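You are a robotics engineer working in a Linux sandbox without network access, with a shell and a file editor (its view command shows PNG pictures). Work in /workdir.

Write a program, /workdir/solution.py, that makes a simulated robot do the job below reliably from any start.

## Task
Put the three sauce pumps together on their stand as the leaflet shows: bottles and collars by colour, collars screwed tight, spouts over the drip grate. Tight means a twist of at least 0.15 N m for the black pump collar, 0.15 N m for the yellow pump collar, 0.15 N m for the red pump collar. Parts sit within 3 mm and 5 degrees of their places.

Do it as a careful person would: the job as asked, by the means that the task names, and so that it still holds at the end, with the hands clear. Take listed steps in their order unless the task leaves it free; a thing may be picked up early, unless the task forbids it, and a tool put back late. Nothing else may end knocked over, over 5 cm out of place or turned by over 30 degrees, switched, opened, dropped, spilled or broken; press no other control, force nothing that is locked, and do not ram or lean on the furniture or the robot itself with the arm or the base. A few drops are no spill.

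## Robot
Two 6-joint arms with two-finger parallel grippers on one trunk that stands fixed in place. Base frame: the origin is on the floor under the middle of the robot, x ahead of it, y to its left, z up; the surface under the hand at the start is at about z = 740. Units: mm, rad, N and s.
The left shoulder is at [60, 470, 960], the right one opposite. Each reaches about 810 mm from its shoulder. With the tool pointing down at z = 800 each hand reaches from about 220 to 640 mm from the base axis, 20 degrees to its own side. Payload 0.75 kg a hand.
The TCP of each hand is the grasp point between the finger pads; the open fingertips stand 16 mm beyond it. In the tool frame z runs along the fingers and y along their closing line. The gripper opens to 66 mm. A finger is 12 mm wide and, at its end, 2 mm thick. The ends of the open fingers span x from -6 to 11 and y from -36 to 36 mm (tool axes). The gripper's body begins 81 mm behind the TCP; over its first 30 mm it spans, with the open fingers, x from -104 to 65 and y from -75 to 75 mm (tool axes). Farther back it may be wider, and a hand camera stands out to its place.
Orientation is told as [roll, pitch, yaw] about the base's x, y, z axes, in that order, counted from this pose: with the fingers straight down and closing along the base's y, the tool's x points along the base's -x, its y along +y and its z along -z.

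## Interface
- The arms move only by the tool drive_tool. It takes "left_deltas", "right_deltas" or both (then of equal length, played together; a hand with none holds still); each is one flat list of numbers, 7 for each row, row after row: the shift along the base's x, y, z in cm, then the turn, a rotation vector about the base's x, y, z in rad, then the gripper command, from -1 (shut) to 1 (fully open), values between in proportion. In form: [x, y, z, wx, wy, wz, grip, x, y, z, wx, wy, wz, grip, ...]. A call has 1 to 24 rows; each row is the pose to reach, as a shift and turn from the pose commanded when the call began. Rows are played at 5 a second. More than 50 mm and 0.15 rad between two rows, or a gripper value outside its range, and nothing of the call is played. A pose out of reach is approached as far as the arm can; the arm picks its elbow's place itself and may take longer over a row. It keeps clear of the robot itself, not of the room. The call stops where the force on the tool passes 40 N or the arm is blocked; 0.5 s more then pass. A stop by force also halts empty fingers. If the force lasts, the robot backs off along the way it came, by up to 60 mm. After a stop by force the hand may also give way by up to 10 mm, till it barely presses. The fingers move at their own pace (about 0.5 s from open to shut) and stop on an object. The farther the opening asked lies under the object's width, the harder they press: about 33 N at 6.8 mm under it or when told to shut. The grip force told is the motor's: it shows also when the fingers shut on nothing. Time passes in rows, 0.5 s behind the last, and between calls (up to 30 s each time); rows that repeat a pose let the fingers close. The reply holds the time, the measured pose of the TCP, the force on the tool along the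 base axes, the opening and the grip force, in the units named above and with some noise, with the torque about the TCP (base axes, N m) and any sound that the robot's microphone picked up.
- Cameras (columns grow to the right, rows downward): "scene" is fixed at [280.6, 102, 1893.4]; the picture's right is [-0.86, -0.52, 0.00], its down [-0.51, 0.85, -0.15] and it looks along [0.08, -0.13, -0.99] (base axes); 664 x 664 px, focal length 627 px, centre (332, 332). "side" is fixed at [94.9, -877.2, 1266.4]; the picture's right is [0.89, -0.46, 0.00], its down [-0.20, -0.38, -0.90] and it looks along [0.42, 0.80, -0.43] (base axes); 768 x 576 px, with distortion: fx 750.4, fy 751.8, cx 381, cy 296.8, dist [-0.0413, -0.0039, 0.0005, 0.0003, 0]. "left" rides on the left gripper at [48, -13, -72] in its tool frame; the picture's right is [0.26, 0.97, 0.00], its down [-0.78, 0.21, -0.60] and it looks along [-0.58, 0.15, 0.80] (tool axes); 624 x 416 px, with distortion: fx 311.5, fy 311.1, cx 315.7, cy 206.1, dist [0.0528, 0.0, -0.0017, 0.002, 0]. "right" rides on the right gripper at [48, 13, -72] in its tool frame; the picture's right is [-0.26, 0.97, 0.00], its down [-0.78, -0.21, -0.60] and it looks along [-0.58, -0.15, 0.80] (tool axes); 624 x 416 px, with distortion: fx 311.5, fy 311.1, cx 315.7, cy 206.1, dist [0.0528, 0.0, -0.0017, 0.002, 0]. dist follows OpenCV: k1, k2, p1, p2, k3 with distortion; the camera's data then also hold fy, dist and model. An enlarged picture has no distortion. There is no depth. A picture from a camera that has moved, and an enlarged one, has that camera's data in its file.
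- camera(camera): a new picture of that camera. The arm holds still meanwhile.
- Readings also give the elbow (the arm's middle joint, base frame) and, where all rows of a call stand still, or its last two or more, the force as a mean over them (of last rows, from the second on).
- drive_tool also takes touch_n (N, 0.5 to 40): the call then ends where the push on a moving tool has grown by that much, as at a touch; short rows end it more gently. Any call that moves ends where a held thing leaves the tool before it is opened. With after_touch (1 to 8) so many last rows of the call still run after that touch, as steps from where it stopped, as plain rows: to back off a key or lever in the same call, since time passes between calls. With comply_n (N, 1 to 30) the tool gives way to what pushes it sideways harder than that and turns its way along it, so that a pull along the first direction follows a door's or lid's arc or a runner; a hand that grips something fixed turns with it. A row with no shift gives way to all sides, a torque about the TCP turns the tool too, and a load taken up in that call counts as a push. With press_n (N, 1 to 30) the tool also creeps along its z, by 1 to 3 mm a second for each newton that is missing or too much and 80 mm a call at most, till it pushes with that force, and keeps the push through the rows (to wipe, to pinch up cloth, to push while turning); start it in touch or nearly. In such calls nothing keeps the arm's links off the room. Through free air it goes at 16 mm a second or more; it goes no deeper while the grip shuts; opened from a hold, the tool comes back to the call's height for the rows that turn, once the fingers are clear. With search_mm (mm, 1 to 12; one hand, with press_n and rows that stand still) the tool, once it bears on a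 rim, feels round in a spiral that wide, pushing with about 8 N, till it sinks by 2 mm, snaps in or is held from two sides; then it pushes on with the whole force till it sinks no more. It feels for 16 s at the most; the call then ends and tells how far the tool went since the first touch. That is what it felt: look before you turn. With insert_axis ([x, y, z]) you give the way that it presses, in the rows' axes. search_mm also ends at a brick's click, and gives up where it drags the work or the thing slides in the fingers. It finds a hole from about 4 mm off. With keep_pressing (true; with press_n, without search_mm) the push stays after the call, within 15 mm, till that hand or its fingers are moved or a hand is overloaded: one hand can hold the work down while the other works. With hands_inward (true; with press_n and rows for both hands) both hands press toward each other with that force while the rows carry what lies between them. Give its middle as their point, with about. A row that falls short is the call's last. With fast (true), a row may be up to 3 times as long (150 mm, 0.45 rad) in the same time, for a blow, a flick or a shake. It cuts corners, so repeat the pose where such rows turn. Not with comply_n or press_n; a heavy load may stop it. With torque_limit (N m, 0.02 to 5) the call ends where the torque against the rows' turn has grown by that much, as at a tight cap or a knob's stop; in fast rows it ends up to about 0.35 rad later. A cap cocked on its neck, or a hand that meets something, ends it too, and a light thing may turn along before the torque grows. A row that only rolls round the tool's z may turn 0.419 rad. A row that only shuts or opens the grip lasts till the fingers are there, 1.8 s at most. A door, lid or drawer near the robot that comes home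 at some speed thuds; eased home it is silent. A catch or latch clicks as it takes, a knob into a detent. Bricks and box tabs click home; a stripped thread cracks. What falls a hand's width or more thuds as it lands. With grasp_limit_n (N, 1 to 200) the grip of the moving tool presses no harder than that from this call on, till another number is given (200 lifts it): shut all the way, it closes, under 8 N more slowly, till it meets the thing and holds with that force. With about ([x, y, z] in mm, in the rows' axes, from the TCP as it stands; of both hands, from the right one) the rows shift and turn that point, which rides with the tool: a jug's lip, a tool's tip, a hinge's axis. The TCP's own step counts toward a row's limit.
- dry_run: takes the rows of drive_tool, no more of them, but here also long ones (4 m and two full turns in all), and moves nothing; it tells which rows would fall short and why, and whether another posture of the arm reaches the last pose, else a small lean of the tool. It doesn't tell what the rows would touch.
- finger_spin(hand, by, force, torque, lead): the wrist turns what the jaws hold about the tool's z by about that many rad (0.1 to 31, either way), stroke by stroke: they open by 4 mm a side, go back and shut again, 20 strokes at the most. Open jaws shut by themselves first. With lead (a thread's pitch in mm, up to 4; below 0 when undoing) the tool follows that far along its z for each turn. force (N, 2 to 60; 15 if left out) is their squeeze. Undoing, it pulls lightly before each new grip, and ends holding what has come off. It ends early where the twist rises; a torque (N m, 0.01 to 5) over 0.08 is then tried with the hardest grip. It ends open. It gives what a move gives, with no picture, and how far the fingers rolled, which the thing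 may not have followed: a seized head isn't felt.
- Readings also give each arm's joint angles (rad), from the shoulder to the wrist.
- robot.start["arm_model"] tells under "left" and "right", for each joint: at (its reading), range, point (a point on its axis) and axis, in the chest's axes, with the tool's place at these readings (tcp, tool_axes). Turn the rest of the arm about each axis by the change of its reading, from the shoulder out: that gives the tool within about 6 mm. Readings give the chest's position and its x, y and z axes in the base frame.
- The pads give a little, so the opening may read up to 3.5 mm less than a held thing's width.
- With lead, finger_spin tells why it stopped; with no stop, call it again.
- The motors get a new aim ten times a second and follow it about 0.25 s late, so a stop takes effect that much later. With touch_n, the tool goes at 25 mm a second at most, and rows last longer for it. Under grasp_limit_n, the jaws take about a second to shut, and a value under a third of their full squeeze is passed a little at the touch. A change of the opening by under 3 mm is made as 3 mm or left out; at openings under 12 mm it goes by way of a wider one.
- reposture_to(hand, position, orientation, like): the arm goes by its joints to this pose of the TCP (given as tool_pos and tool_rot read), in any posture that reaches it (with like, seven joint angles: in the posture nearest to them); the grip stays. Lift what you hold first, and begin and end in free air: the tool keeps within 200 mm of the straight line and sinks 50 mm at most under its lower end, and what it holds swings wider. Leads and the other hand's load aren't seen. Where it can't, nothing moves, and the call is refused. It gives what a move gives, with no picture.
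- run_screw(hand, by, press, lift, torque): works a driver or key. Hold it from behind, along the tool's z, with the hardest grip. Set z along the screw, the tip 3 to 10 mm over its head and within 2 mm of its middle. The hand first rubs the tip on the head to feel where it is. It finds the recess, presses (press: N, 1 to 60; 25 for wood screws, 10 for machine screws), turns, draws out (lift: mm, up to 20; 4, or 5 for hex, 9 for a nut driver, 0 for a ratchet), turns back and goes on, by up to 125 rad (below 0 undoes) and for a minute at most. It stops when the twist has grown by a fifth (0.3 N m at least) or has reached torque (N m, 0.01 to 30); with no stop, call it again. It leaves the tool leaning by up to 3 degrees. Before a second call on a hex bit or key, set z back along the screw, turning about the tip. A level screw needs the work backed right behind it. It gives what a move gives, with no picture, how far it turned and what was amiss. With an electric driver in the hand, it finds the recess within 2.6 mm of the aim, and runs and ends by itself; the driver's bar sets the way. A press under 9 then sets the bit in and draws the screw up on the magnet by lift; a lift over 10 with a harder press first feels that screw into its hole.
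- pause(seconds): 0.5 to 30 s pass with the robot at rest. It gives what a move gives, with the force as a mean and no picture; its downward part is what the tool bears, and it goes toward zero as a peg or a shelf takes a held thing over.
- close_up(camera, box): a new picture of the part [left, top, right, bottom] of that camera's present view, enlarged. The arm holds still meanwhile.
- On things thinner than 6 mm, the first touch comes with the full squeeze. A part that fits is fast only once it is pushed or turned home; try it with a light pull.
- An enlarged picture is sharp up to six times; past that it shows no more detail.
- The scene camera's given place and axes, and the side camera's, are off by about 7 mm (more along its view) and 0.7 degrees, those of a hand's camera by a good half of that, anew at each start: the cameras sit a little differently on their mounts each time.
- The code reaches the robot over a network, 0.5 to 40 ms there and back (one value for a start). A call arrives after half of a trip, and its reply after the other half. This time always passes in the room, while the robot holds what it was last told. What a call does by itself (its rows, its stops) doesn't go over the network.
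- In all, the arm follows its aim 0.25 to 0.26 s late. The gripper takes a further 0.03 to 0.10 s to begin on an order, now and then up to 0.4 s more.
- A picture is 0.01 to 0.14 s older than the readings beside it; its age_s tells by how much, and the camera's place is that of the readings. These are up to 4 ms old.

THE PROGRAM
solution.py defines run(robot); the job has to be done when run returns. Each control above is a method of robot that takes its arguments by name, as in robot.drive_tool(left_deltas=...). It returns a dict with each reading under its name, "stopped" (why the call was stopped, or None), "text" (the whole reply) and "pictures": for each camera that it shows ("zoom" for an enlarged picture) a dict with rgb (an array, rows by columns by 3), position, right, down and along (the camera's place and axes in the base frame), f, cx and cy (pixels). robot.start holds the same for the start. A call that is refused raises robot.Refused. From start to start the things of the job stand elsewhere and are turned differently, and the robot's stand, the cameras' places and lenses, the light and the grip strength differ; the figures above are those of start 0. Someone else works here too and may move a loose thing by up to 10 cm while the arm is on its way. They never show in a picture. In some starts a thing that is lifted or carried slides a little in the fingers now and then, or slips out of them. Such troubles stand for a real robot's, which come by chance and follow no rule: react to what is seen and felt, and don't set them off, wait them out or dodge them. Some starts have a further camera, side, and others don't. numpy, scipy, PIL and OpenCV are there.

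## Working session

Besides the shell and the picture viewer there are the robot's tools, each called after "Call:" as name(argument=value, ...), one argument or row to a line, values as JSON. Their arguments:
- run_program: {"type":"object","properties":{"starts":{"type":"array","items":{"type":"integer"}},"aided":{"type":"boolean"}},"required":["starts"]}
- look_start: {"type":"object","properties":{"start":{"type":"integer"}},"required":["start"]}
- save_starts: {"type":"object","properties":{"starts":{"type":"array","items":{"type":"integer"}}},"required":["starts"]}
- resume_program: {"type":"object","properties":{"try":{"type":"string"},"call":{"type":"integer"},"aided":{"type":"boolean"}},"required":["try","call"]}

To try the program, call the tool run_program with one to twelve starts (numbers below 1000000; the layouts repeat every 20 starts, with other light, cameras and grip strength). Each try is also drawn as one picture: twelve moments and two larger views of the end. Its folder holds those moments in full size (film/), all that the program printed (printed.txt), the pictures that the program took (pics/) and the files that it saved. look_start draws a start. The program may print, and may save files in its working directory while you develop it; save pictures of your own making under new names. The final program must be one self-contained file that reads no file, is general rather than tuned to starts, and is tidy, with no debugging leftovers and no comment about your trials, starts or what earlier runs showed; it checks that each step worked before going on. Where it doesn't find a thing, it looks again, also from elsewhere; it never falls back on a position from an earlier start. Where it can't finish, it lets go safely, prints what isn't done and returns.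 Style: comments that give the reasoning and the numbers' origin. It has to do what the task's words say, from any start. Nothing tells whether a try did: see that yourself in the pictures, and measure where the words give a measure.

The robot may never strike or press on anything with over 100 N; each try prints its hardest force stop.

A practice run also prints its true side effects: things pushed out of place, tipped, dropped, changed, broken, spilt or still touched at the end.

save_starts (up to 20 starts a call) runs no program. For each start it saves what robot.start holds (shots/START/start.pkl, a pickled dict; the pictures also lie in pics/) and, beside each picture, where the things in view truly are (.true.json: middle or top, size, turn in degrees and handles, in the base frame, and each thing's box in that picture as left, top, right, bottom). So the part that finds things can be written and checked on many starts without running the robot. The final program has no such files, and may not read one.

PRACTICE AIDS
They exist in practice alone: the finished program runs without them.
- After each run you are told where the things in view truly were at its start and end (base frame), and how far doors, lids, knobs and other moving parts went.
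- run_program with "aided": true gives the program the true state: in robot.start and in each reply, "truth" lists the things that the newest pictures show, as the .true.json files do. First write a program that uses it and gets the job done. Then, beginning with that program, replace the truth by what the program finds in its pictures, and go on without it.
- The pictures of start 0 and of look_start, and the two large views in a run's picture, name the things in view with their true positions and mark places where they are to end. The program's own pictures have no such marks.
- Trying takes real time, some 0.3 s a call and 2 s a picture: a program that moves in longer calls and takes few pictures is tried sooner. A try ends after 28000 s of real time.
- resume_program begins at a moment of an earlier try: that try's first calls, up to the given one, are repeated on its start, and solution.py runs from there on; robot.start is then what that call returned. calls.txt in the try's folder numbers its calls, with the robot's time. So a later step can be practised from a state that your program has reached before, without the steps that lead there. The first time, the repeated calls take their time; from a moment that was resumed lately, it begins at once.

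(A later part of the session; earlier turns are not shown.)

```bash
cd /workdir; cat src/c_vision.py
```

```text
# ---------------------------------------------------------------------------
# Pictures, and fitting shapes to their edges
# ---------------------------------------------------------------------------

BINS = 8  # edges are told apart by their direction, in steps of 22.5 degrees

# By brightness, green over red and blue over green, each 1 for the table. The bounds lie
# between the values that the things show in light and in shade.
TINTS = {"yellow": lambda r, gr, bg: (bg < 0.38) & (gr > 0.62),
         "red": lambda r, gr, bg: gr < 0.47,
         "black": lambda r, gr, bg: (r < 0.42) & (gr > 0.83) & (bg > 0.75),
         "wood": lambda r, gr, bg: (gr > 0.6) & (gr < 0.87) & (bg > 0.45) & (bg < 0.83),
         "grey": lambda r, gr, bg: (r > 0.3) & (gr > 0.87) & (bg > 0.82),
         "any": lambda r, gr, bg: r > 0}


class Picture:
    """A picture without distortion, and the pose of its camera (x right, y down, z along)."""

    def __init__(self, rgb, focal, centre, T, blockers=()):
        self.rgb, self.focal, self.centre, self.T = rgb, focal, np.asarray(centre, float), T
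        self.size = np.array(rgb.shape[1::-1])
        self.blockers = list(blockers)  # shapes and poses of the grippers when it was taken
        self.known = []                 # shapes and poses whose own edges are accounted for,
        self.covered = []               # and those that account for all edges within them
        self.white = None               # the table's colour as this camera shows it

    @classmethod
    def of(cls, shot, T, blockers=()):
        # The robot counts from the corner of the first pixel, the arrays from its middle.
        return cls(np.ascontiguousarray(shot["rgb"], np.uint8), shot["f"], [shot["cx"] - 0.5, shot["cy"] - 0.5], T, blockers)

    @property
    def eye(self):
        return self.T[:3, 3]

    def pixels(self, points):
        p = (np.asarray(points) - self.eye) @ self.T[:3, :3]
        return p[..., :2] / np.maximum(p[..., 2:], 1e-3) * self.focal + self.centre

    def rays(self, pixels):
        d = (np.asarray(pixels, float) - self.centre) / self.focal
        return np.concatenate([d, np.ones_like(d[..., :1])], -1) @ self.T[:3, :3].T

    def on_plane(self, pixels, point, normal=Z):
        d = self.rays(pixels)
        return self.eye + d * ((point - self.eye) @ normal / (d @ normal))[..., None]

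    def scale(self, point):
        """Pixels per mm at that point."""
        return self.focal / max((point - self.eye) @ self.T[:3, 2], 1.0)

    def inside(self, pixels, border=0):
        return np.all((pixels >= border) & (pixels <= self.size - 1 - border), -1)

    def box(self, point=None, half=None):
        """The box for an enlargement about a point. Past six times it would show nothing more."""
        if point is None:
            return [0, 0, *self.size.tolist()]
        reach = np.clip(half * self.scale(point) / self.size[1], 1 / 12, 1 / 2) * self.size
        middle = np.clip(self.pixels(point) + 0.5, reach, self.size - reach)
        return np.r_[middle - reach, middle + reach].tolist()

    def around(self, point, half):
        """The part that shows half (mm) to all sides of a point."""
        corners = self.pixels(point + half * unit(block((-1, 0, 1), (-1, 0, 1), (-1, 0, 1))) @ self.T[:3, :3].T)
        low = np.clip(corners.min(0), 0, self.size - 16).astype(int)
        high = np.clip(corners.max(0), low + 16, self.size).astype(int)
        part = Picture(self.rgb[low[1]:high[1], low[0]:high[0]], self.focal, self.centre - low, self.T, self.blockers)
        part.known, part.covered, part.white = self.known, self.covered, self.white
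        return part

    def tinted(self, tint, pixels):
        """Whether these pixels have that tint, judged by their ratios to the table's colour."""
        at = np.clip(pixels + 0.5, 0, self.size - 1).astype(int)
        r, g, b = np.moveaxis((self.soft[at[..., 1], at[..., 0]] + 4) / self.white, -1, 0)
        return TINTS[tint](r, g / r, b / g)

    def soft(self):
        return cv2.GaussianBlur(self.rgb.astype(np.float32), (0, 0), 1.0)

    def edges(self):
        """Strength (in units of the grain) and direction of the steepest change of colour.
        The logarithm makes edges in shadow count as much as those in the light, and taking
        off the surroundings' mean leaves out soft shadows and the wood's figure."""
        level = np.log(self.soft + 25)
        gx, gy = cv2.Sobel(level, -1, 1, 0, scale=1 / 8), cv2.Sobel(level, -1, 0, 1, scale=1 / 8)
        xx, yy, xy = (cv2.transform(a * b, np.full((1, 3), 1 / 3)) for a, b in ((gx, gx), (gy, gy), (gx, gy)))
        strength = np.sqrt((xx + yy) / 2 + np.hypot((xx - yy) / 2, xy))
        grain = 1.4 * np.percentile(strength[::3, ::3], 25) + 0.001
        strength = np.maximum(strength - 0.7 * cv2.GaussianBlur(strength, (0, 0), 2.5), 0) / grain
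        return strength, np.arctan2(2 * xy, xx - yy) / 2

    def nearest(self):
        """For each direction, how many quarter pixels it is to the next such edge."""
        strength, turn = self.edges
        parts = [np.int16(np.minimum(strength, 200) * 100 * f(turn)) for f in (np.cos, np.sin)]
        thin = cv2.Canny(*parts, 130, 260, L2gradient=True) > 0
        for shape, T in self.known:
            middle = apply(T, shape.middle)
            if self.inside(self.pixels(middle), -shape.radius * self.scale(middle)):
                points, normals = self.outline(shape, T, count=int(25 * shape.radius))
                wide = 1.3 * self.scale(middle)
                u, v = np.clip(self.pixels(points)[:, None, None] + 0.5 + normals[:, None, None] * np.arange(-wide, wide, 0.7)[:, None]
                               + normals[:, None, None, ::-1] * [1, -1] * np.linspace(-wide, wide, 5)[:, None, None],
                               0, self.size - 1).astype(int).T
                along = np.abs(np.cos(turn[v, u]) * normals[:, 0] + np.sin(turn[v, u]) * normals[:, 1]) > 0.9
                thin[v[along], u[along]] = False
        cover = np.zeros(thin.shape, np.uint8)
        for shape, T in self.covered:
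            for hull in shape.hulls:
                rim = cv2.convexHull(np.int32(self.pixels(apply(T, hull.points)) + 0.5))
                cv2.polylines(cv2.fillConvexPoly(cover, rim, 1), [rim], True, 1, int(2 * self.scale(T[:3, 3])) + 1)
        thin &= cover == 0
        lower = np.floor(turn * (BINS / np.pi)).astype(np.int8) % BINS
        return np.array([cv2.convertScaleAbs(cv2.distanceTransform(
            np.uint8(~(thin & ((lower == k) | (lower == (k - 1) % BINS)))), cv2.DIST_L2, 3), alpha=4) for k in range(BINS)])

    def visible(self, shape, T, others, count):
        """Those of so many edge points (base frame) that show, and the edges' normals in the picture."""
        points, along = shape.outline(apply(inverse(T), self.eye), count)
        points, along = apply(T, points), along @ T[:3, :3].T
        seen = self.inside(self.pixels(points), 3)
        seen[seen] = ~hidden(points[seen], self.eye, [*self.blockers, *others])
        points, along = points[seen], along[seen]
        return points, unit(self.pixels(points + 0.1 * along) - self.pixels(points))[:, ::-1] * [1, -1]

    def outline(self, shape, T, others=(), count=240):
        """The same, with more points where little of the shape shows."""
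        points, normals = self.visible(shape, T, others, count)
        if 0 < len(points) < 0.35 * count:
            return self.visible(shape, T, others, int(count * min(0.45 * count / len(points), 5)))
        return points, normals

    def move(self, M):
        """Correct the pose of the camera, and so of the fingers beside it."""
        self.T, self.blockers = M @ self.T, [(shape, M @ T) for shape, T in self.blockers]

    def agreement(self, shape, T, others=()):
        """The share of the visible outline that lies on edges, beyond what would by chance."""
        points, normals = self.outline(shape, T, others, 300)
        if len(points) < 50:
            return 0.0
        scale = self.scale(apply(T, shape.middle))
        aside = np.array([0, -3.5, -2, 2, 3.5])[:, None, None] * max(scale, 2)
        at = np.clip(self.pixels(points) + aside * normals + 0.5, 0, self.size - 1).astype(int)
        near = self.nearest[direction_bins(normals), at[..., 1], at[..., 0]] / 4
        on = np.exp(-0.5 * (near / np.hypot(1.1, 0.3 * scale)) ** 2).mean(1)
        return on[0] - 0.6 * on[1:].mean()

    def evidence(self, shape, T, others=()):
        """The agreement, weighted so that of two poses the one that explains more edges wins."""
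        length = len(self.visible(shape, T, others, 300)[0]) / 300 * shape.showing(apply(inverse(T), self.eye))[-1]
        return self.agreement(shape, T, others) * min(length / shape.radius / 9, 1.5) ** 0.4

    def offsets(self, pixels, normals, reach):
        """How far along each normal the most telling edge within reach lies, and how clear it is."""
        steps = np.arange(-np.ceil(reach) - 2, np.ceil(reach) + 3)
        at = (pixels[:, None] + normals[:, None] * steps[:, None]).astype(np.float32)
        sideways = (normals[:, None, ::-1] * [1.5, -1.5]).astype(np.float32)
        colours = sum(cv2.remap(self.soft, at + k * sideways, None, cv2.INTER_LINEAR, borderMode=cv2.BORDER_REPLICATE)
                      for k in (-1, 0, 1))
        change = norm(colours[:, 2:] - colours[:, :-2], axis=-1)
        strength, turn = (cv2.remap(layer, at[:, 2:-2], None, cv2.INTER_NEAREST) for layer in self.edges)
        agree = np.abs(np.cos(turn) * normals[:, :1] + np.sin(turn) * normals[:, 1:]) > 0.88
        tops = (change[:, 1:-1] >= change[:, 2:]) & (change[:, 1:-1] > change[:, :-2]) & agree & (strength > 0.7)
        clear = tops * strength / (strength + 1.5)
        exact = steps[2:-2] + peak(change[:, :-2], change[:, 1:-1], change[:, 2:])
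        best = np.arange(len(pixels)), (clear * np.exp(-2 * np.minimum((exact / reach) ** 2, 20))).argmax(1)
        return np.where(clear[best] > 0, exact[best], 0), clear[best]


def hidden(points, eye, others):
    """Which points these shapes hide from the eye, with a margin for their own uncertainty."""
    sight, behind = unit(points - eye), np.zeros(len(points), bool)
    for shape, T in others:
        near = ~behind & (norm(np.cross(sight, apply(T, shape.middle) - eye), axis=1) < shape.radius)
        if near.any():
            back = inverse(T)
            behind[near] = shape.hides(apply(back, eye), apply(back, points[near] - 2 * sight[near]), 0.5)
    return behind


def peak(before, at, after):
    """Where a parabola through three neighbouring values has its top."""
    return 0.5 * (before - after) / np.minimum(before - 2 * at + after, -1e-9)


def told_pose(shot):
    """The camera's pose as the robot tells it."""
    u, _, vt = np.linalg.svd(np.column_stack([shot["right"], shot["down"], shot["along"]]))
    return pose(shot["position"], u @ vt)


def freedom(shift, turn, axes=np.eye(3)):
    """The spread of a pose: so many mm along, and so many rad about, each of these axes."""
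    spread = np.zeros((6, 6))
    spread[:3, :3], spread[3:, 3:] = axes * shift, axes * turn
    return spread


def stepped(shape, T, step):
    """T shifted, and turned about the shape's middle."""
    middle, R = apply(T, shape.middle), rotation(step[3:])
    return pose(middle + step[:3] + R @ (T[:3, 3] - middle), R @ T[:3, :3])


def direction_bins(normals):
    return np.round(np.arctan2(normals[:, 1], normals[:, 0]) * (BINS / np.pi)).astype(int) % BINS


def search(shape, T, pictures, spread, others=()):
    """A swarm of poses about T closes in on the one whose outline lies best on the edges,
    while the distance at which an edge still counts shrinks. It is given in units of the spread."""
    chance = np.random.default_rng(1)
    middle = apply(T, shape.middle)
    width = max(norm(spread[:3], axis=1).max(), 0.6 * shape.radius * norm(spread[3:], axis=1).max())
    swarm, lead = chance.normal(size=(700, 6)), np.zeros(6)
    swarm[0] = 0
    for generation, slack in enumerate(np.geomspace(max(width / 3, 0.8), 0.5, 9)):
        if generation % 3 == 0:
            best = stepped(shape, T, spread @ lead)
            views = [(picture, *picture.outline(shape, best, others, 110)) for picture in pictures]
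            unturn = T @ inverse(best)
        steps = swarm @ spread.T
        turns = Rotation.from_rotvec(steps[:, 3:]).as_matrix()
        total, counted = 0, 1e-9
        for picture, points, normals in views:
            moved = (apply(unturn, points) - middle) @ turns.transpose(0, 2, 1) + (middle + steps[:, None, :3])
            at = np.clip(picture.pixels(moved) + 0.5, 0, picture.size - 1).astype(int)
            worth = np.exp(-0.5 * (np.arange(256) / 4 / min(np.hypot(slack * picture.scale(middle), 0.8), 25)) ** 2)
            total = total + worth[picture.nearest[direction_bins(normals), at[..., 1], at[..., 0]]].sum(1)
            counted += len(points)
        leaders = swarm[np.argsort(0.004 * (swarm**2).sum(1) - total / counted)[:30]]
        lead = leaders[0]
        a, b, c = leaders[np.int_(30 * chance.random((3, 260)) ** 1.5)]
        swarm = np.vstack([leaders, a + 0.6 * (b - c) * chance.random((260, 1))
                           + chance.normal(size=(260, 6)) * chance.random((260, 1)) * 2 * slack / width])
    return lead


def polish(shape, origin, pictures, spread, others=(), reaches=(1.5, 1.0, 0.7, 0.5, 0.4), doubt=0.0, lead=np.zeros(6)):
    """Least squares on the edges' exact places. Each picture may be off sideways by about doubt
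    (mm), and is moved to agree."""
    T, x = stepped(shape, origin, spread @ lead), np.r_[lead, np.zeros(2 * len(pictures))]
    for reach in reaches:
        middle = apply(T, shape.middle)
        normal, right = np.eye(len(x)), -x
        for k, picture in enumerate(pictures):
            points, normals = picture.outline(shape, T, others, 400)
            if len(points) < 12:
                continue
            scale = picture.scale(middle)
            pixels, window = picture.pixels(points), np.hypot(reach * scale, 1.5)
            offsets, clear = picture.offsets(pixels, normals, window)
            slope = np.column_stack([((picture.pixels(points + 0.01 * d) - pixels) * normals).sum(1) for d in np.eye(3)]) * 100
            J = np.zeros((len(points), len(x)))
            J[:, :6] = np.hstack([slope, np.cross(points - middle, slope)]) @ spread
            J[:, 6 + 2 * k:8 + 2 * k] = -doubt * slope @ picture.T[:3, :2]
            close = 1 / (1 + (2 * offsets / window) ** 2) ** 2
            # Neighbouring points err together: a picture counts as 30 independent ones,
            # each good to a third of a pixel and to the shape's own blur.
            weight = clear * close * (30 / 400) / (0.33**2 + (shape.blur * scale) ** 2)
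            normal, right = normal + J.T @ (J * weight[:, None]), right + J.T @ (weight * offsets)
        step = np.linalg.solve(normal, right)
        x = x + step
        T = stepped(shape, origin, spread @ x[:6])
        for picture, off in zip(pictures, step[6:].reshape(-1, 2)):
            picture.move(pose(picture.T[:3, :2] @ off * doubt))
    return T


def fit(shape, T, pictures, spread, others=(), doubt=0.0):
    """The pose near T in which the shape best fits the pictures."""
    reach = shape.radius + 2 * norm(spread[:3], axis=1).max() + 8
    pictures = [picture.around(apply(T, shape.middle), reach) for picture in pictures]
    return polish(shape, T, pictures, spread, others, doubt=doubt, lead=search(shape, T, pictures, spread, others))


def from_above(pictures, low, high, scale):
    """What pictures from one eye show of a rectangle of the table, as one picture looking
    straight down, in which a flat thing has the same size everywhere."""
    eye, size = pictures[0].eye, np.int_(np.subtract(high, low)[::-1] * scale)
    view = Picture(np.zeros((size[1], size[0], 3), np.uint8), scale * (eye[2] - TABLE), scale * (high - eye[:2])[::-1],
                   pose(eye, frame(-Z, -Y)), pictures[0].blockers)
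    for picture in pictures:
        corners = np.float32([[0, 0], [1, 0], [1, 1], [0, 1]]) * picture.size * 0.2 + picture.size * 0.4
        H = cv2.getPerspectiveTransform(np.float32(corners), np.float32(view.pixels(eye + picture.rays(corners))))
        shrink = picture.scale(np.r_[np.add(low, high) / 2, TABLE]) / scale
        source = cv2.GaussianBlur(picture.rgb, (0, 0), 0.4 * shrink) if shrink > 1.5 else picture.rgb
        covered = cv2.warpPerspective(np.ones(source.shape[:2], np.uint8), H, size, flags=cv2.INTER_NEAREST) > 0
        view.rgb[covered] = cv2.warpPerspective(source, H, size, flags=cv2.INTER_CUBIC, borderMode=cv2.BORDER_REPLICATE)[covered]
    colours = view.rgb[::5, ::5].reshape(-1, 3)
    view.white = np.median(colours[colours[:, 2] >= np.percentile(colours[colours[:, 0] > 0, 2], 65)], 0) + 4.0
    return view


def resting(kind, up, at, step, all_round=False):
    """The kind's poses on the table with its middle at a place, turned in steps of this angle
    (all round, or until they look the same again)."""
    R = frame(up, Y if abs(unit(up)[1]) < 0.9 else X).T
    middle = np.r_[at, TABLE - ((kind.shape.corners - kind.shape.middle) @ R[2]).min()]
    period = 2 * np.pi / (kind.symmetry or 1e9) if abs(R[2, 2]) > 0.999 and not all_round else 2 * np.pi
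    return [pose(middle - rz(yaw) @ R @ kind.shape.middle, rz(yaw) @ R)
            for yaw in np.linspace(0, period, 1 + int(period / step), endpoint=False)]


def spot(view, kind, tint, rests, at, half, count):
    """For each rest, the likeliest poses of a kind within half (mm) of a place in a view from
    above, with their scores: its outline is slid over the edges in steps of 2 mm."""
    centre = np.r_[at, TABLE]
    scale = view.scale(centre)
    cells, spare = int(half / 2), int(kind.shape.radius * 0.65) + 6
    grid = np.arange(-cells - spare, cells + spare + 1) * 2.0
    part = view.around(centre, grid[-1])
    u, v = np.clip(np.int_(part.pixels(centre)[:, None] + grid * scale + 0.5), 0, part.size[:, None] - 1)
    worth = np.uint8(250 * np.exp(-0.5 * (np.arange(256) / 4 / scale / 1.6) ** 2))
    # In a tangle of edges anything fits, so part of what fits by chance is taken off.
    maps = [np.int16(m) - 0.6 * cv2.GaussianBlur(m, (0, 0), 3.5) for m in worth[part.nearest[:, v[:, None], u]]]
    off_colour = ~part.tinted(tint, np.stack(np.meshgrid(u, v), -1))
    if off_colour.mean() > 0.999:
        return []
    windows = np.lib.stride_tricks.sliding_window_view(np.int16([*maps, off_colour]), (2 * cells + 1,) * 2, (1, 2))
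    origin, found = view.pixels(centre), []

    def cells_of(pixels):
        return np.clip(np.round((pixels - origin) / scale / 2).astype(int) + spare, 0, 2 * spare).T[::-1]

    for rest in rests:
        poses = resting(kind, rest, at, 4.5 / kind.shape.radius)
        best, which = np.full(windows.shape[-2:], -1.0), np.zeros(windows.shape[-2:], int)
        for k, T in enumerate(poses):
            points, along = kind.shape.outline(apply(inverse(T), view.eye), 64 if kind.shape.radius < 100 else 110)
            pixels, ahead = view.pixels(apply(T, [points, points + 0.1 * along]))
            bins = direction_bins((ahead - pixels)[:, ::-1] * [1, -1])
            score = windows[(bins, *cells_of(pixels))].sum(0, dtype=np.int16) / (250 * len(points))
            if tint != "any":
                score -= 0.5 * windows[(BINS, *cells_of(view.pixels(apply(T, kind.shape.core))))].mean(0)
            which[score > best], best = k, np.maximum(best, score)
        rows, columns = np.nonzero(best == cv2.dilate(best, np.ones((7, 7))))
        for k in np.argsort(-best[rows, columns])[:count]:
            T = poses[which[rows[k], columns[k]]]
            middle = apply(T, kind.shape.middle)
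            moved = view.on_plane(view.pixels(middle) + 2 * scale * (np.array([columns[k], rows[k]]) - cells), middle)
            found.append((best[rows[k], columns[k]], shifted(T, moved - middle)))
    return found
```

```bash
cd /workdir; cat src/d_arm.py src/e_calibration.py
```

```text
# ---------------------------------------------------------------------------
# Moving an arm
# ---------------------------------------------------------------------------

OPEN = 66.0


class Arm:
    """One arm. Poses given to it and told by it are true ones: the calibration supplies the
    offsets between the motors' readings and the links, and the place of the hand's camera.
    What error is left is put down to the shoulder's place, and corrected at each close look."""

    def __init__(self, robot, hand):
        self.robot, self.hand = robot, hand
        self.base = self.base_at_stand = SHOULDER[hand]
        self.offsets = np.zeros(6)
        self.read(robot.start)
        self.lag = np.zeros(6)  # command minus reading, joint by joint
        self.opening = OPEN     # the opening asked for
        self.load = None        # the thing in the fingers,
        self.grasp = None       # and the tool's pose in its frame
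        self.lens = Picture.of(robot.start["pictures"][hand], told_pose(robot.start["pictures"][hand]))
        self.told_mount = inverse(forward(self.base, self.motors)) @ self.lens.T
        self.mount = self.told_mount
        self.aim = np.zeros(6), np.eye(3)  # a posture, and the turn that its last picture needed

    def read(self, reply):
        """The tool's place is told more finely than the joints, so the two are merged."""
        hand = self.hand
        q = np.array(reply[hand + "_joint angles"], float)[[0, 1, 3, 4, 5, 6]] * MIRROR[hand]
        told = pose(reply[hand + "_tool_pos"], Rotation.from_euler("xyz", reply[hand + "_tool_rot"]).as_matrix() @ DOWN)
        self.motors = self.motors_for(told, q)
        self.width = reply[hand + "_width"]
        self.reply = reply

    def motors_for(self, told, q):
        weight = np.r_[[10.0] * 3, [1000.0] * 3]  # one over the steps of 0.1 mm and 1 mrad
        A = np.vstack([jacobian(q) * weight[:, None], 300 * np.eye(6)])
        b = np.r_[gap(forward(SHOULDER[self.hand], q), told) * weight, np.zeros(6)]
        return q + np.linalg.lstsq(A, b, rcond=None)[0]

    @property
    def q(self):
        return self.motors + self.offsets

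    @property
    def tool(self):
        return forward(self.base, self.q)

    @property
    def carried(self):
        return self.tool @ inverse(self.grasp)

    def body(self, q=None, opening=None):
        """The shapes and poses of the forearm, the gripper and its load."""
        forearm, tool = links(self.base, self.q if q is None else q)
        load = [(self.load.shape, tool @ inverse(self.grasp))] if self.load else []
        return [(ARM_TUBE, forearm), *gripper(tool, self.width if opening is None else opening), *load]

    def play(self, q):
        """By how much the command leads a joint that moves backward and forward. Measured with
        single-joint steps: lifting against gravity, the shoulder and the elbow trail by an
        amount that grows with the reach; sinking, and in the other joints, it is a few mrad."""
        reach = norm(apply(forward(0, q), Z * -100)[:2])
        back = np.array([3, 0.092 * reach, max(7, 0.055 * reach - 14), 5, 4, 4]) / -1000
        ahead = np.array([3, -1, 1, 5, 4, 4]) / 1000
        return back, ahead

    def commands(self, path):
        """The motor commands that take the links through these joint vectors. A row that taking
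        up the play would make too long (50 mm, 0.15 rad) is split."""
        lag, before, out = self.lag, self.q, [self.motors + self.lag]
        for q in path:
            back, ahead = self.play(q)
            # A step of under 1.5 mrad does not call for all of the play to be taken up.
            share = np.clip(np.abs(q - before) / 0.0015, 0, 1) ** 2
            lag = lag + share * (np.where(q > before, ahead, back) - lag)
            command, before = q - self.offsets + lag, q
            step = gap(forward(0, out[-1]), forward(0, command))
            out += list(np.linspace(out[-1], command, 2 + int(max(norm(step[:3]) / 47, norm(step[3:]) / 0.14)))[1:])
        return out[1:]

    def rows(self, commands):
        start = forward(0, self.motors + self.lag)
        steps = [gap(start, forward(0, q)) for q in commands]
        return [float(v) for step in steps for v in (*step[:3] / 10, *step[3:], np.clip(2 * self.opening / OPEN - 1, -1, 1))]

    def played(self, reply, last_command=None):
        """Book a call. Where it ended early or led the arm itself, the command rests where the arm does."""
        self.read(reply)
        back, ahead = self.play(self.q)
        if last_command is None or reply["stopped"] or "out of reach" in reply["text"]:
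            self.lag = np.zeros(6)
        else:
            self.lag = np.clip(last_command - self.motors, 1.5 * back - 0.02, ahead + 0.03)

    def drive(self, commands, opening=None, **options):
        """Play motor commands in calls of up to 24 rows."""
        self.opening = self.opening if opening is None else opening
        for first in range(0, len(commands), 24):
            part = commands[first:first + 24]
            reply = self.robot.drive_tool(**{self.hand + "_deltas": self.rows(part)}, **options)
            self.played(reply, None if "press_n" in options else part[-1])
            if reply["stopped"]:
                raise Trouble(reply["stopped"])

    def spaced(self, corners, pace=1.0):
        """Joint vectors along these corners, spaced for rows: at most 38 mm and 0.11 rad, which
        leaves room under the limits for the play to be taken up, and with shorter steps at both
        ends so that the soft arm does not swing."""
        dense = [self.q]
        for q in corners:
            dense += list(np.linspace(dense[-1], q, 2 + int(np.abs(q - dense[-1]).max() / 0.1))[1:])
        tools = [forward(0, q) for q in dense]
        length = [0.0]
        for i in range(1, len(dense)):
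            step = gap(tools[i - 1], tools[i])
            length.append(length[-1] + 1e-9 + max(norm(step[:3]) / 38, norm(step[3:]) / 0.11,
                                                  np.abs(dense[i] - dense[i - 1]).max() / 0.22) / pace)
        total = length[-1]
        if total < 0.4:
            return [dense[-1]]
        middle = np.linspace(0, total, 1 + int(np.ceil(total)))
        at = np.r_[middle[1] * 0.35, middle[1:-1], total - middle[1] * 0.35, total]
        return list(np.column_stack([np.interp(at, length, column) for column in np.transpose(dense)]))

    def follow(self, corners, pace=1.0, opening=None, **options):
        self.drive(self.commands(self.spaced(corners, pace)), opening, **options)

    def line(self, T, start=None):
        """Joint vectors along the straight way to T; None where the arm cannot follow it."""
        q = self.q if start is None else start
        origin = forward(self.base, q)
        step = gap(origin, T)
        count = 1 + int(max(norm(step[:3]) / 15, norm(step[3:]) / 0.1))
        path = []
        for i in range(1, count + 1):
            before, q = q, posture_near(self.base, nudged(origin, step * i / count), q)
            if not workable(q, -0.03) or np.abs(q - before).max() > 0.6:
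                return None
            path.append(q)
        return path

    def straight(self, T, pace=1.0, opening=None, **options):
        path = self.line(T)
        if path is None:
            raise Trouble(f"the {self.hand} arm cannot go straight to {np.round(T[:3, 3])}")
        self.follow(path, pace, opening, **options)

    def nudge(self, step, rows=1, then=(), opening=None, **options):
        """Move the command by a small step, and then to these shifts from there, leaving the play
        as it is taken up."""
        command = self.motors + self.lag
        steps = [np.multiply(step, k / rows) for k in range(1, rows + 1)] + [step + np.r_[shift, 0, 0, 0] for shift in then]
        path = [posture_near(0, nudged(forward(0, command), step), command) for step in steps]
        if np.isnan(path).any():
            raise Trouble(f"the {self.hand} arm is at the end of its reach")
        self.drive(path, opening, **options)

    @property
    def lead(self):
        """The step from the reading to the command; against something, it is what presses."""
        return gap(forward(0, self.motors), forward(0, self.motors + self.lag))

    def close_in(self, T, within=0.8, tries=5, points=np.zeros((1, 3))):
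        """Come down on T until these points of the tool are within so many mm of their places (in
        height, 2.5 times that). Each step covers only part of what is left, so that
        the joints keep moving one way: a joint that turns back loses the correction in its play."""
        for attempt in range(tries + 1):
            miss, offs = gap(self.tool, T), apply(T, points) - apply(self.tool, points)
            if norm(offs / [1, 1, 2.5], axis=1).max() < within and norm(miss[3:]) < 0.02:
                return True
            if attempt == tries:
                return False
            off, turn = offs.mean(0), np.clip(0.7 * miss[3:], -0.07, 0.07)
            if off[2] > 2.5 and attempt < tries - 2:
                self.straight(shifted(T, Z * 7), pace=0.3)
                continue
            # Sinking, the command lies about 1 mm under the reading; what it lies above that is play.
            # Once down, it is put 2 mm above, or the noise of each call would work the arm lower.
            sink = 0.7 * off[2] - 0.8 * max(self.lead[2] + 1, 0) if off[2] < -1.5 else max(2 - self.lead[2], 0)
            shift = np.r_[0.9 * off[:2], sink] - np.cross(turn, self.tool[:3, :3] @ points.mean(0))
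            self.nudge(np.r_[np.clip(shift, -25, 25), turn], rows=1 + int(norm(shift) / 8))

    def grip(self, opening, **options):
        self.drive([self.motors + self.lag], opening, **options)

    def picture(self, centre=None, half=None):
        """The hand camera's whole view, or an enlargement that shows half (mm) about a point."""
        self.lens.T = self.tool @ self.mount
        shot = self.robot.close_up(camera=self.hand, box=self.lens.box(centre, half))["pictures"]["zoom"]
        # The arm creeps a little between calls; the picture's own pose tells where it was.
        motors = self.motors_for(told_pose(shot) @ inverse(self.told_mount), self.motors)
        self.lag, self.motors = self.lag + self.motors - motors, motors
        picture = Picture.of(shot, self.tool @ self.mount, fingers(self.tool, self.width))
        picture.motors, picture.hand = motors, self.hand
        return picture


def follow_together(moves):
    """Both arms go through their joint vectors at once; moves maps each arm to its corners."""
    plans = {arm: arm.commands(arm.spaced(corners)) for arm, corners in moves.items()}
    count = max(map(len, plans.values())) + 1
    plans = {arm: plan + plan[-1:] * (count - len(plan)) for arm, plan in plans.items()}
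    for first in range(0, count, 24):
        parts = {arm: plan[first:first + 24] for arm, plan in plans.items()}
        reply = next(iter(moves)).robot.drive_tool(**{arm.hand + "_deltas": arm.rows(part) for arm, part in parts.items()})
        for arm, part in parts.items():
            arm.played(reply, part[-1])
        if reply["stopped"]:
            raise Trouble(reply["stopped"])


def parked(hand):
    """Folded and turned outward, where the arm hides nothing on the table from the scene camera."""
    return np.array([1.3 * SIDE[hand], -0.4, 1.95, 0.0, 1.59, 0.0])


# ---------------------------------------------------------------------------
# Calibration. The hands lie degrees off their readings, but constant offsets of
# the joints and of the cameras' mounts explain that to a third of a pixel. They
# are found by looking at the leaflet's print from several postures.
# ---------------------------------------------------------------------------

class SceneCamera:
    def __init__(self, robot):
        self.robot = robot
        self.whole = Picture.of(robot.start["pictures"]["scene"], told_pose(robot.start["pictures"]["scene"]))

    def enlarged(self, box):
        return Picture.of(self.robot.close_up(camera="scene", box=box)["pictures"]["zoom"], self.whole.T)

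    def picture(self, centre=None, half=None):
        """The whole view, or an enlargement that shows half (mm) to all sides of a point."""
        return self.enlarged(self.whole.box(centre, half))

    def tiles(self, low, high):
        """Fourfold enlargements that cover a rectangle of the table."""
        xs, ys = np.meshgrid(*np.linspace(low, high, 30).T)
        pixels = self.whole.pixels(np.column_stack([xs.ravel(), ys.ravel(), np.full(xs.size, TABLE + 30)]))
        size = self.whole.size / 4
        return [self.enlarged(np.r_[cell * size, (cell + 1) * size].tolist())
                for cell in np.unique(pixels[self.whole.inside(pixels)] // size, axis=0)]


def grey(rgb):
    return cv2.normalize(cv2.cvtColor(rgb, cv2.COLOR_RGB2GRAY), None, 0, 255, cv2.NORM_MINMAX)


def find_leaflet(picture):
    """The middle of the densest cluster of corners behind the parts: that is the print."""
    corners = cv2.goodFeaturesToTrack(grey(picture.rgb), 1500, 0.02, 3).reshape(-1, 2)
    points = picture.on_plane(corners, Z * (TABLE + 100))
    points = points[(points[:, 0] > 600) & (np.abs(points[:, 1]) < 600)]
    if len(points) < 50:
        raise Trouble("the leaflet is not in the scene camera's picture")
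    middle = points[np.argmax([(norm(points - p, axis=1) < 130).sum() for p in points])]
    for _ in range(5):
        middle = points[norm(points - middle, axis=1) < 200].mean(0)
    return middle


class Calibration:
    # Unknowns: the leaflet's plane (lean, heading, x), the scene camera's error, then for each
    # arm its joints' offsets and its camera's error. Their spreads are the robot's stated ones.
    SPREAD = np.r_[0.2, 0.3, 60, [7] * 3, [0.01] * 3,
                   np.tile(np.r_[0.02, 0.008, 0.008, 0.04, 0.04, 0.04, [3] * 3, [0.006] * 3], 2)]

    def __init__(self, scene, arms):
        self.scene, self.arms = scene, arms
        self.told = scene.whole.T
        self.middle = find_leaflet(scene.picture())
        self.print = scene.picture(self.middle, 250)
        self.grey = grey(self.print.rgb)
        self.sift = cv2.SIFT_create(1500, contrastThreshold=0.02)
        self.keys = self.sift.detectAndCompute(self.grey, None)
        self.views = []
        self.x = np.zeros(len(self.SPREAD))

    def plane(self, x):
        lean, turn = rad(60) + x[0], x[1]
        return self.middle + X * x[2], rz(turn) @ ry(-lean) @ Z

    def on_leaflet(self, pixels, x):
        self.print.T = nudged(self.told, x[3:9])
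        return self.print.on_plane(pixels, *self.plane(x))

    def of_arm(self, hand, x):
        own = x[9:21] if hand == "left" else x[21:33]
        return own[:6], nudged(self.arms[hand].told_mount, own[6:])

    def predicted(self, picture, pixels, x):
        offsets, mount = self.of_arm(picture.hand, x)
        picture.T = forward(SHOULDER[picture.hand], picture.motors + offsets) @ mount
        return picture.pixels(self.on_leaflet(pixels, x))

    def match(self, picture):
        """Corners of the print and where this picture shows them; None if too few are found."""
        square = self.print.pixels(self.middle) + 100 * np.float32([[-1, -1], [1, -1], [1, 1], [-1, 1]])
        H = cv2.getPerspectiveTransform(np.float32(square), np.float32(self.predicted(picture, square, self.x)))
        view = grey(picture.rgb)

        def warped():
            return cv2.warpPerspective(view, H, self.grey.shape[::-1], flags=cv2.WARP_INVERSE_MAP | cv2.INTER_CUBIC)

        keys, descriptors = self.sift.detectAndCompute(warped(), None)
        if len(keys) < 20:
            return None
        pairs = [a for a, b in cv2.BFMatcher().knnMatch(descriptors, self.keys[1], 2) if a.distance < 0.85 * b.distance]
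        here = np.array([self.keys[0][m.trainIdx].pt for m in pairs]).reshape(-1, 2)
        there = np.array([keys[m.queryIdx].pt for m in pairs]).reshape(-1, 2)
        if len(here) < 14:
            return None
        correction, good = cv2.findHomography(here, there, cv2.USAC_MAGSAC, 3.0, maxIters=20000)
        if correction is None or good.sum() < 12:
            return None
        H = H @ correction
        # Key points are coarse; patches of the print, correlated, are good to a tenth of a pixel.
        soft = cv2.GaussianBlur(self.grey, (0, 0), 1.2)
        corners = cv2.goodFeaturesToTrack(soft, 400, 0.05, 8).reshape(-1, 2).astype(int)
        corners = corners[self.print.inside(corners, 20)]
        for _ in range(2):
            flat, found = warped(), []
            for u, v in corners:
                s = cv2.matchTemplate(flat[v - 18:v + 19, u - 18:u + 19], soft[v - 12:v + 13, u - 12:u + 13],
                                      cv2.TM_CCOEFF_NORMED)
                j, i = np.unravel_index(s.argmax(), s.shape)
                if s[j, i] > 0.8 and 0 < i < 12 and 0 < j < 12:
                    found.append([u, v, u + i - 6 + peak(*s[j, i - 1:i + 2]), v + j - 6 + peak(*s[j - 1:j + 2, i])])
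            if len(found) < 50:
                return None
            here, there = np.array(found)[:, :2], cv2.perspectiveTransform(np.array(found)[None, :, 2:], H)[0]
            H, good = cv2.findHomography(here, there, cv2.RANSAC, 0.7)
            if H is None or good.sum() < 45:
                return None
        keep = np.flatnonzero(good)
        keep = keep[np.linspace(0, len(keep) - 1, 40).astype(int)]
        return picture, here[keep], there[keep]

    def misses(self, x):
        return [self.predicted(picture, here, x) - there for picture, here, there in self.views]

    def solve(self):
        def residuals(y):
            # A view's corners share most of their error, so each counts as good to one pixel only.
            return np.concatenate([m.ravel() for m in self.misses(y * self.SPREAD)] + [y])

        self.x = least_squares(residuals, self.x / self.SPREAD, max_nfev=12).x * self.SPREAD
        self.scene.whole.T = nudged(self.told, self.x[3:9])
        for hand, arm in self.arms.items():
            arm.offsets, arm.mount = self.of_arm(hand, self.x)

    def station(self, arm, place, roll):
        """The arm's camera at this place relative to the leaflet, with the print in the upper
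        half of its picture, which the fingers leave free."""
        middle = self.plane(self.x)[0]
        eye = np.array([middle[0] - place[0], SIDE[arm.hand] * place[1], place[2]])
        camera = frame(middle - eye, np.cross(Z, middle - eye)) @ rz(SIDE[arm.hand] * roll) @ rx(-0.3)
        q = posture(arm.base, pose(eye, camera) @ inverse(arm.mount))
        return q if workable(q) else None

    def leaflet(self):
        """The leaflet's pose: the middle of its foot, from the print's outermost corners."""
        point, normal = self.plane(self.x)
        R = frame(Z, -normal)
        corners = self.on_leaflet(np.vstack([here for _, here, _ in self.views]), self.x)
        across = (corners - point) @ R[:, 1]
        foot = point + R[:, 1] * (across.min() + across.max()) / 2 + Z * (TABLE - point[2])
        return pose(foot + R[:, 0] * ((point - foot) @ normal / (R[:, 0] @ normal)), R)

    def run(self):
        # Back from the leaflet, out to the arm's side, height, and roll. These bend each joint
        # differently, and keep the fingers 60 mm over the bottles and the hands apart.
        stations = [(430, 380, 1090, 0.0), (300, 430, 1060, -0.7), (230, 300, 1120, 0.5), (330, 190, 1030, -0.5),
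                    (440, 170, 1100, 0.6), (470, 260, 1030, -0.2), (350, 300, 1180, 0.8), (300, 220, 1100, 0.0),
                    (400, 320, 1040, 0.4), (360, 260, 1130, -0.4)]
        for *place, roll in stations:
            moves = {arm: [q] for arm in self.arms.values() if (q := self.station(arm, place, roll)) is not None}
            if not moves:
                continue
            follow_together(moves)
            matches = [self.match(arm.picture()) for arm in moves]
            self.views += [m for m in matches if m]
            counts = [sum(view[0].hand == hand for view in self.views) for hand in self.arms]
            if any(matches) and (max(counts) <= 2 or min(counts) >= 6):
                self.solve()
            if min(counts) >= 6:
                break
        if min(sum(view[0].hand == hand for view in self.views) for hand in self.arms) < 4:
            raise Trouble("the hands' cameras did not see the leaflet often enough")
        self.solve()
```

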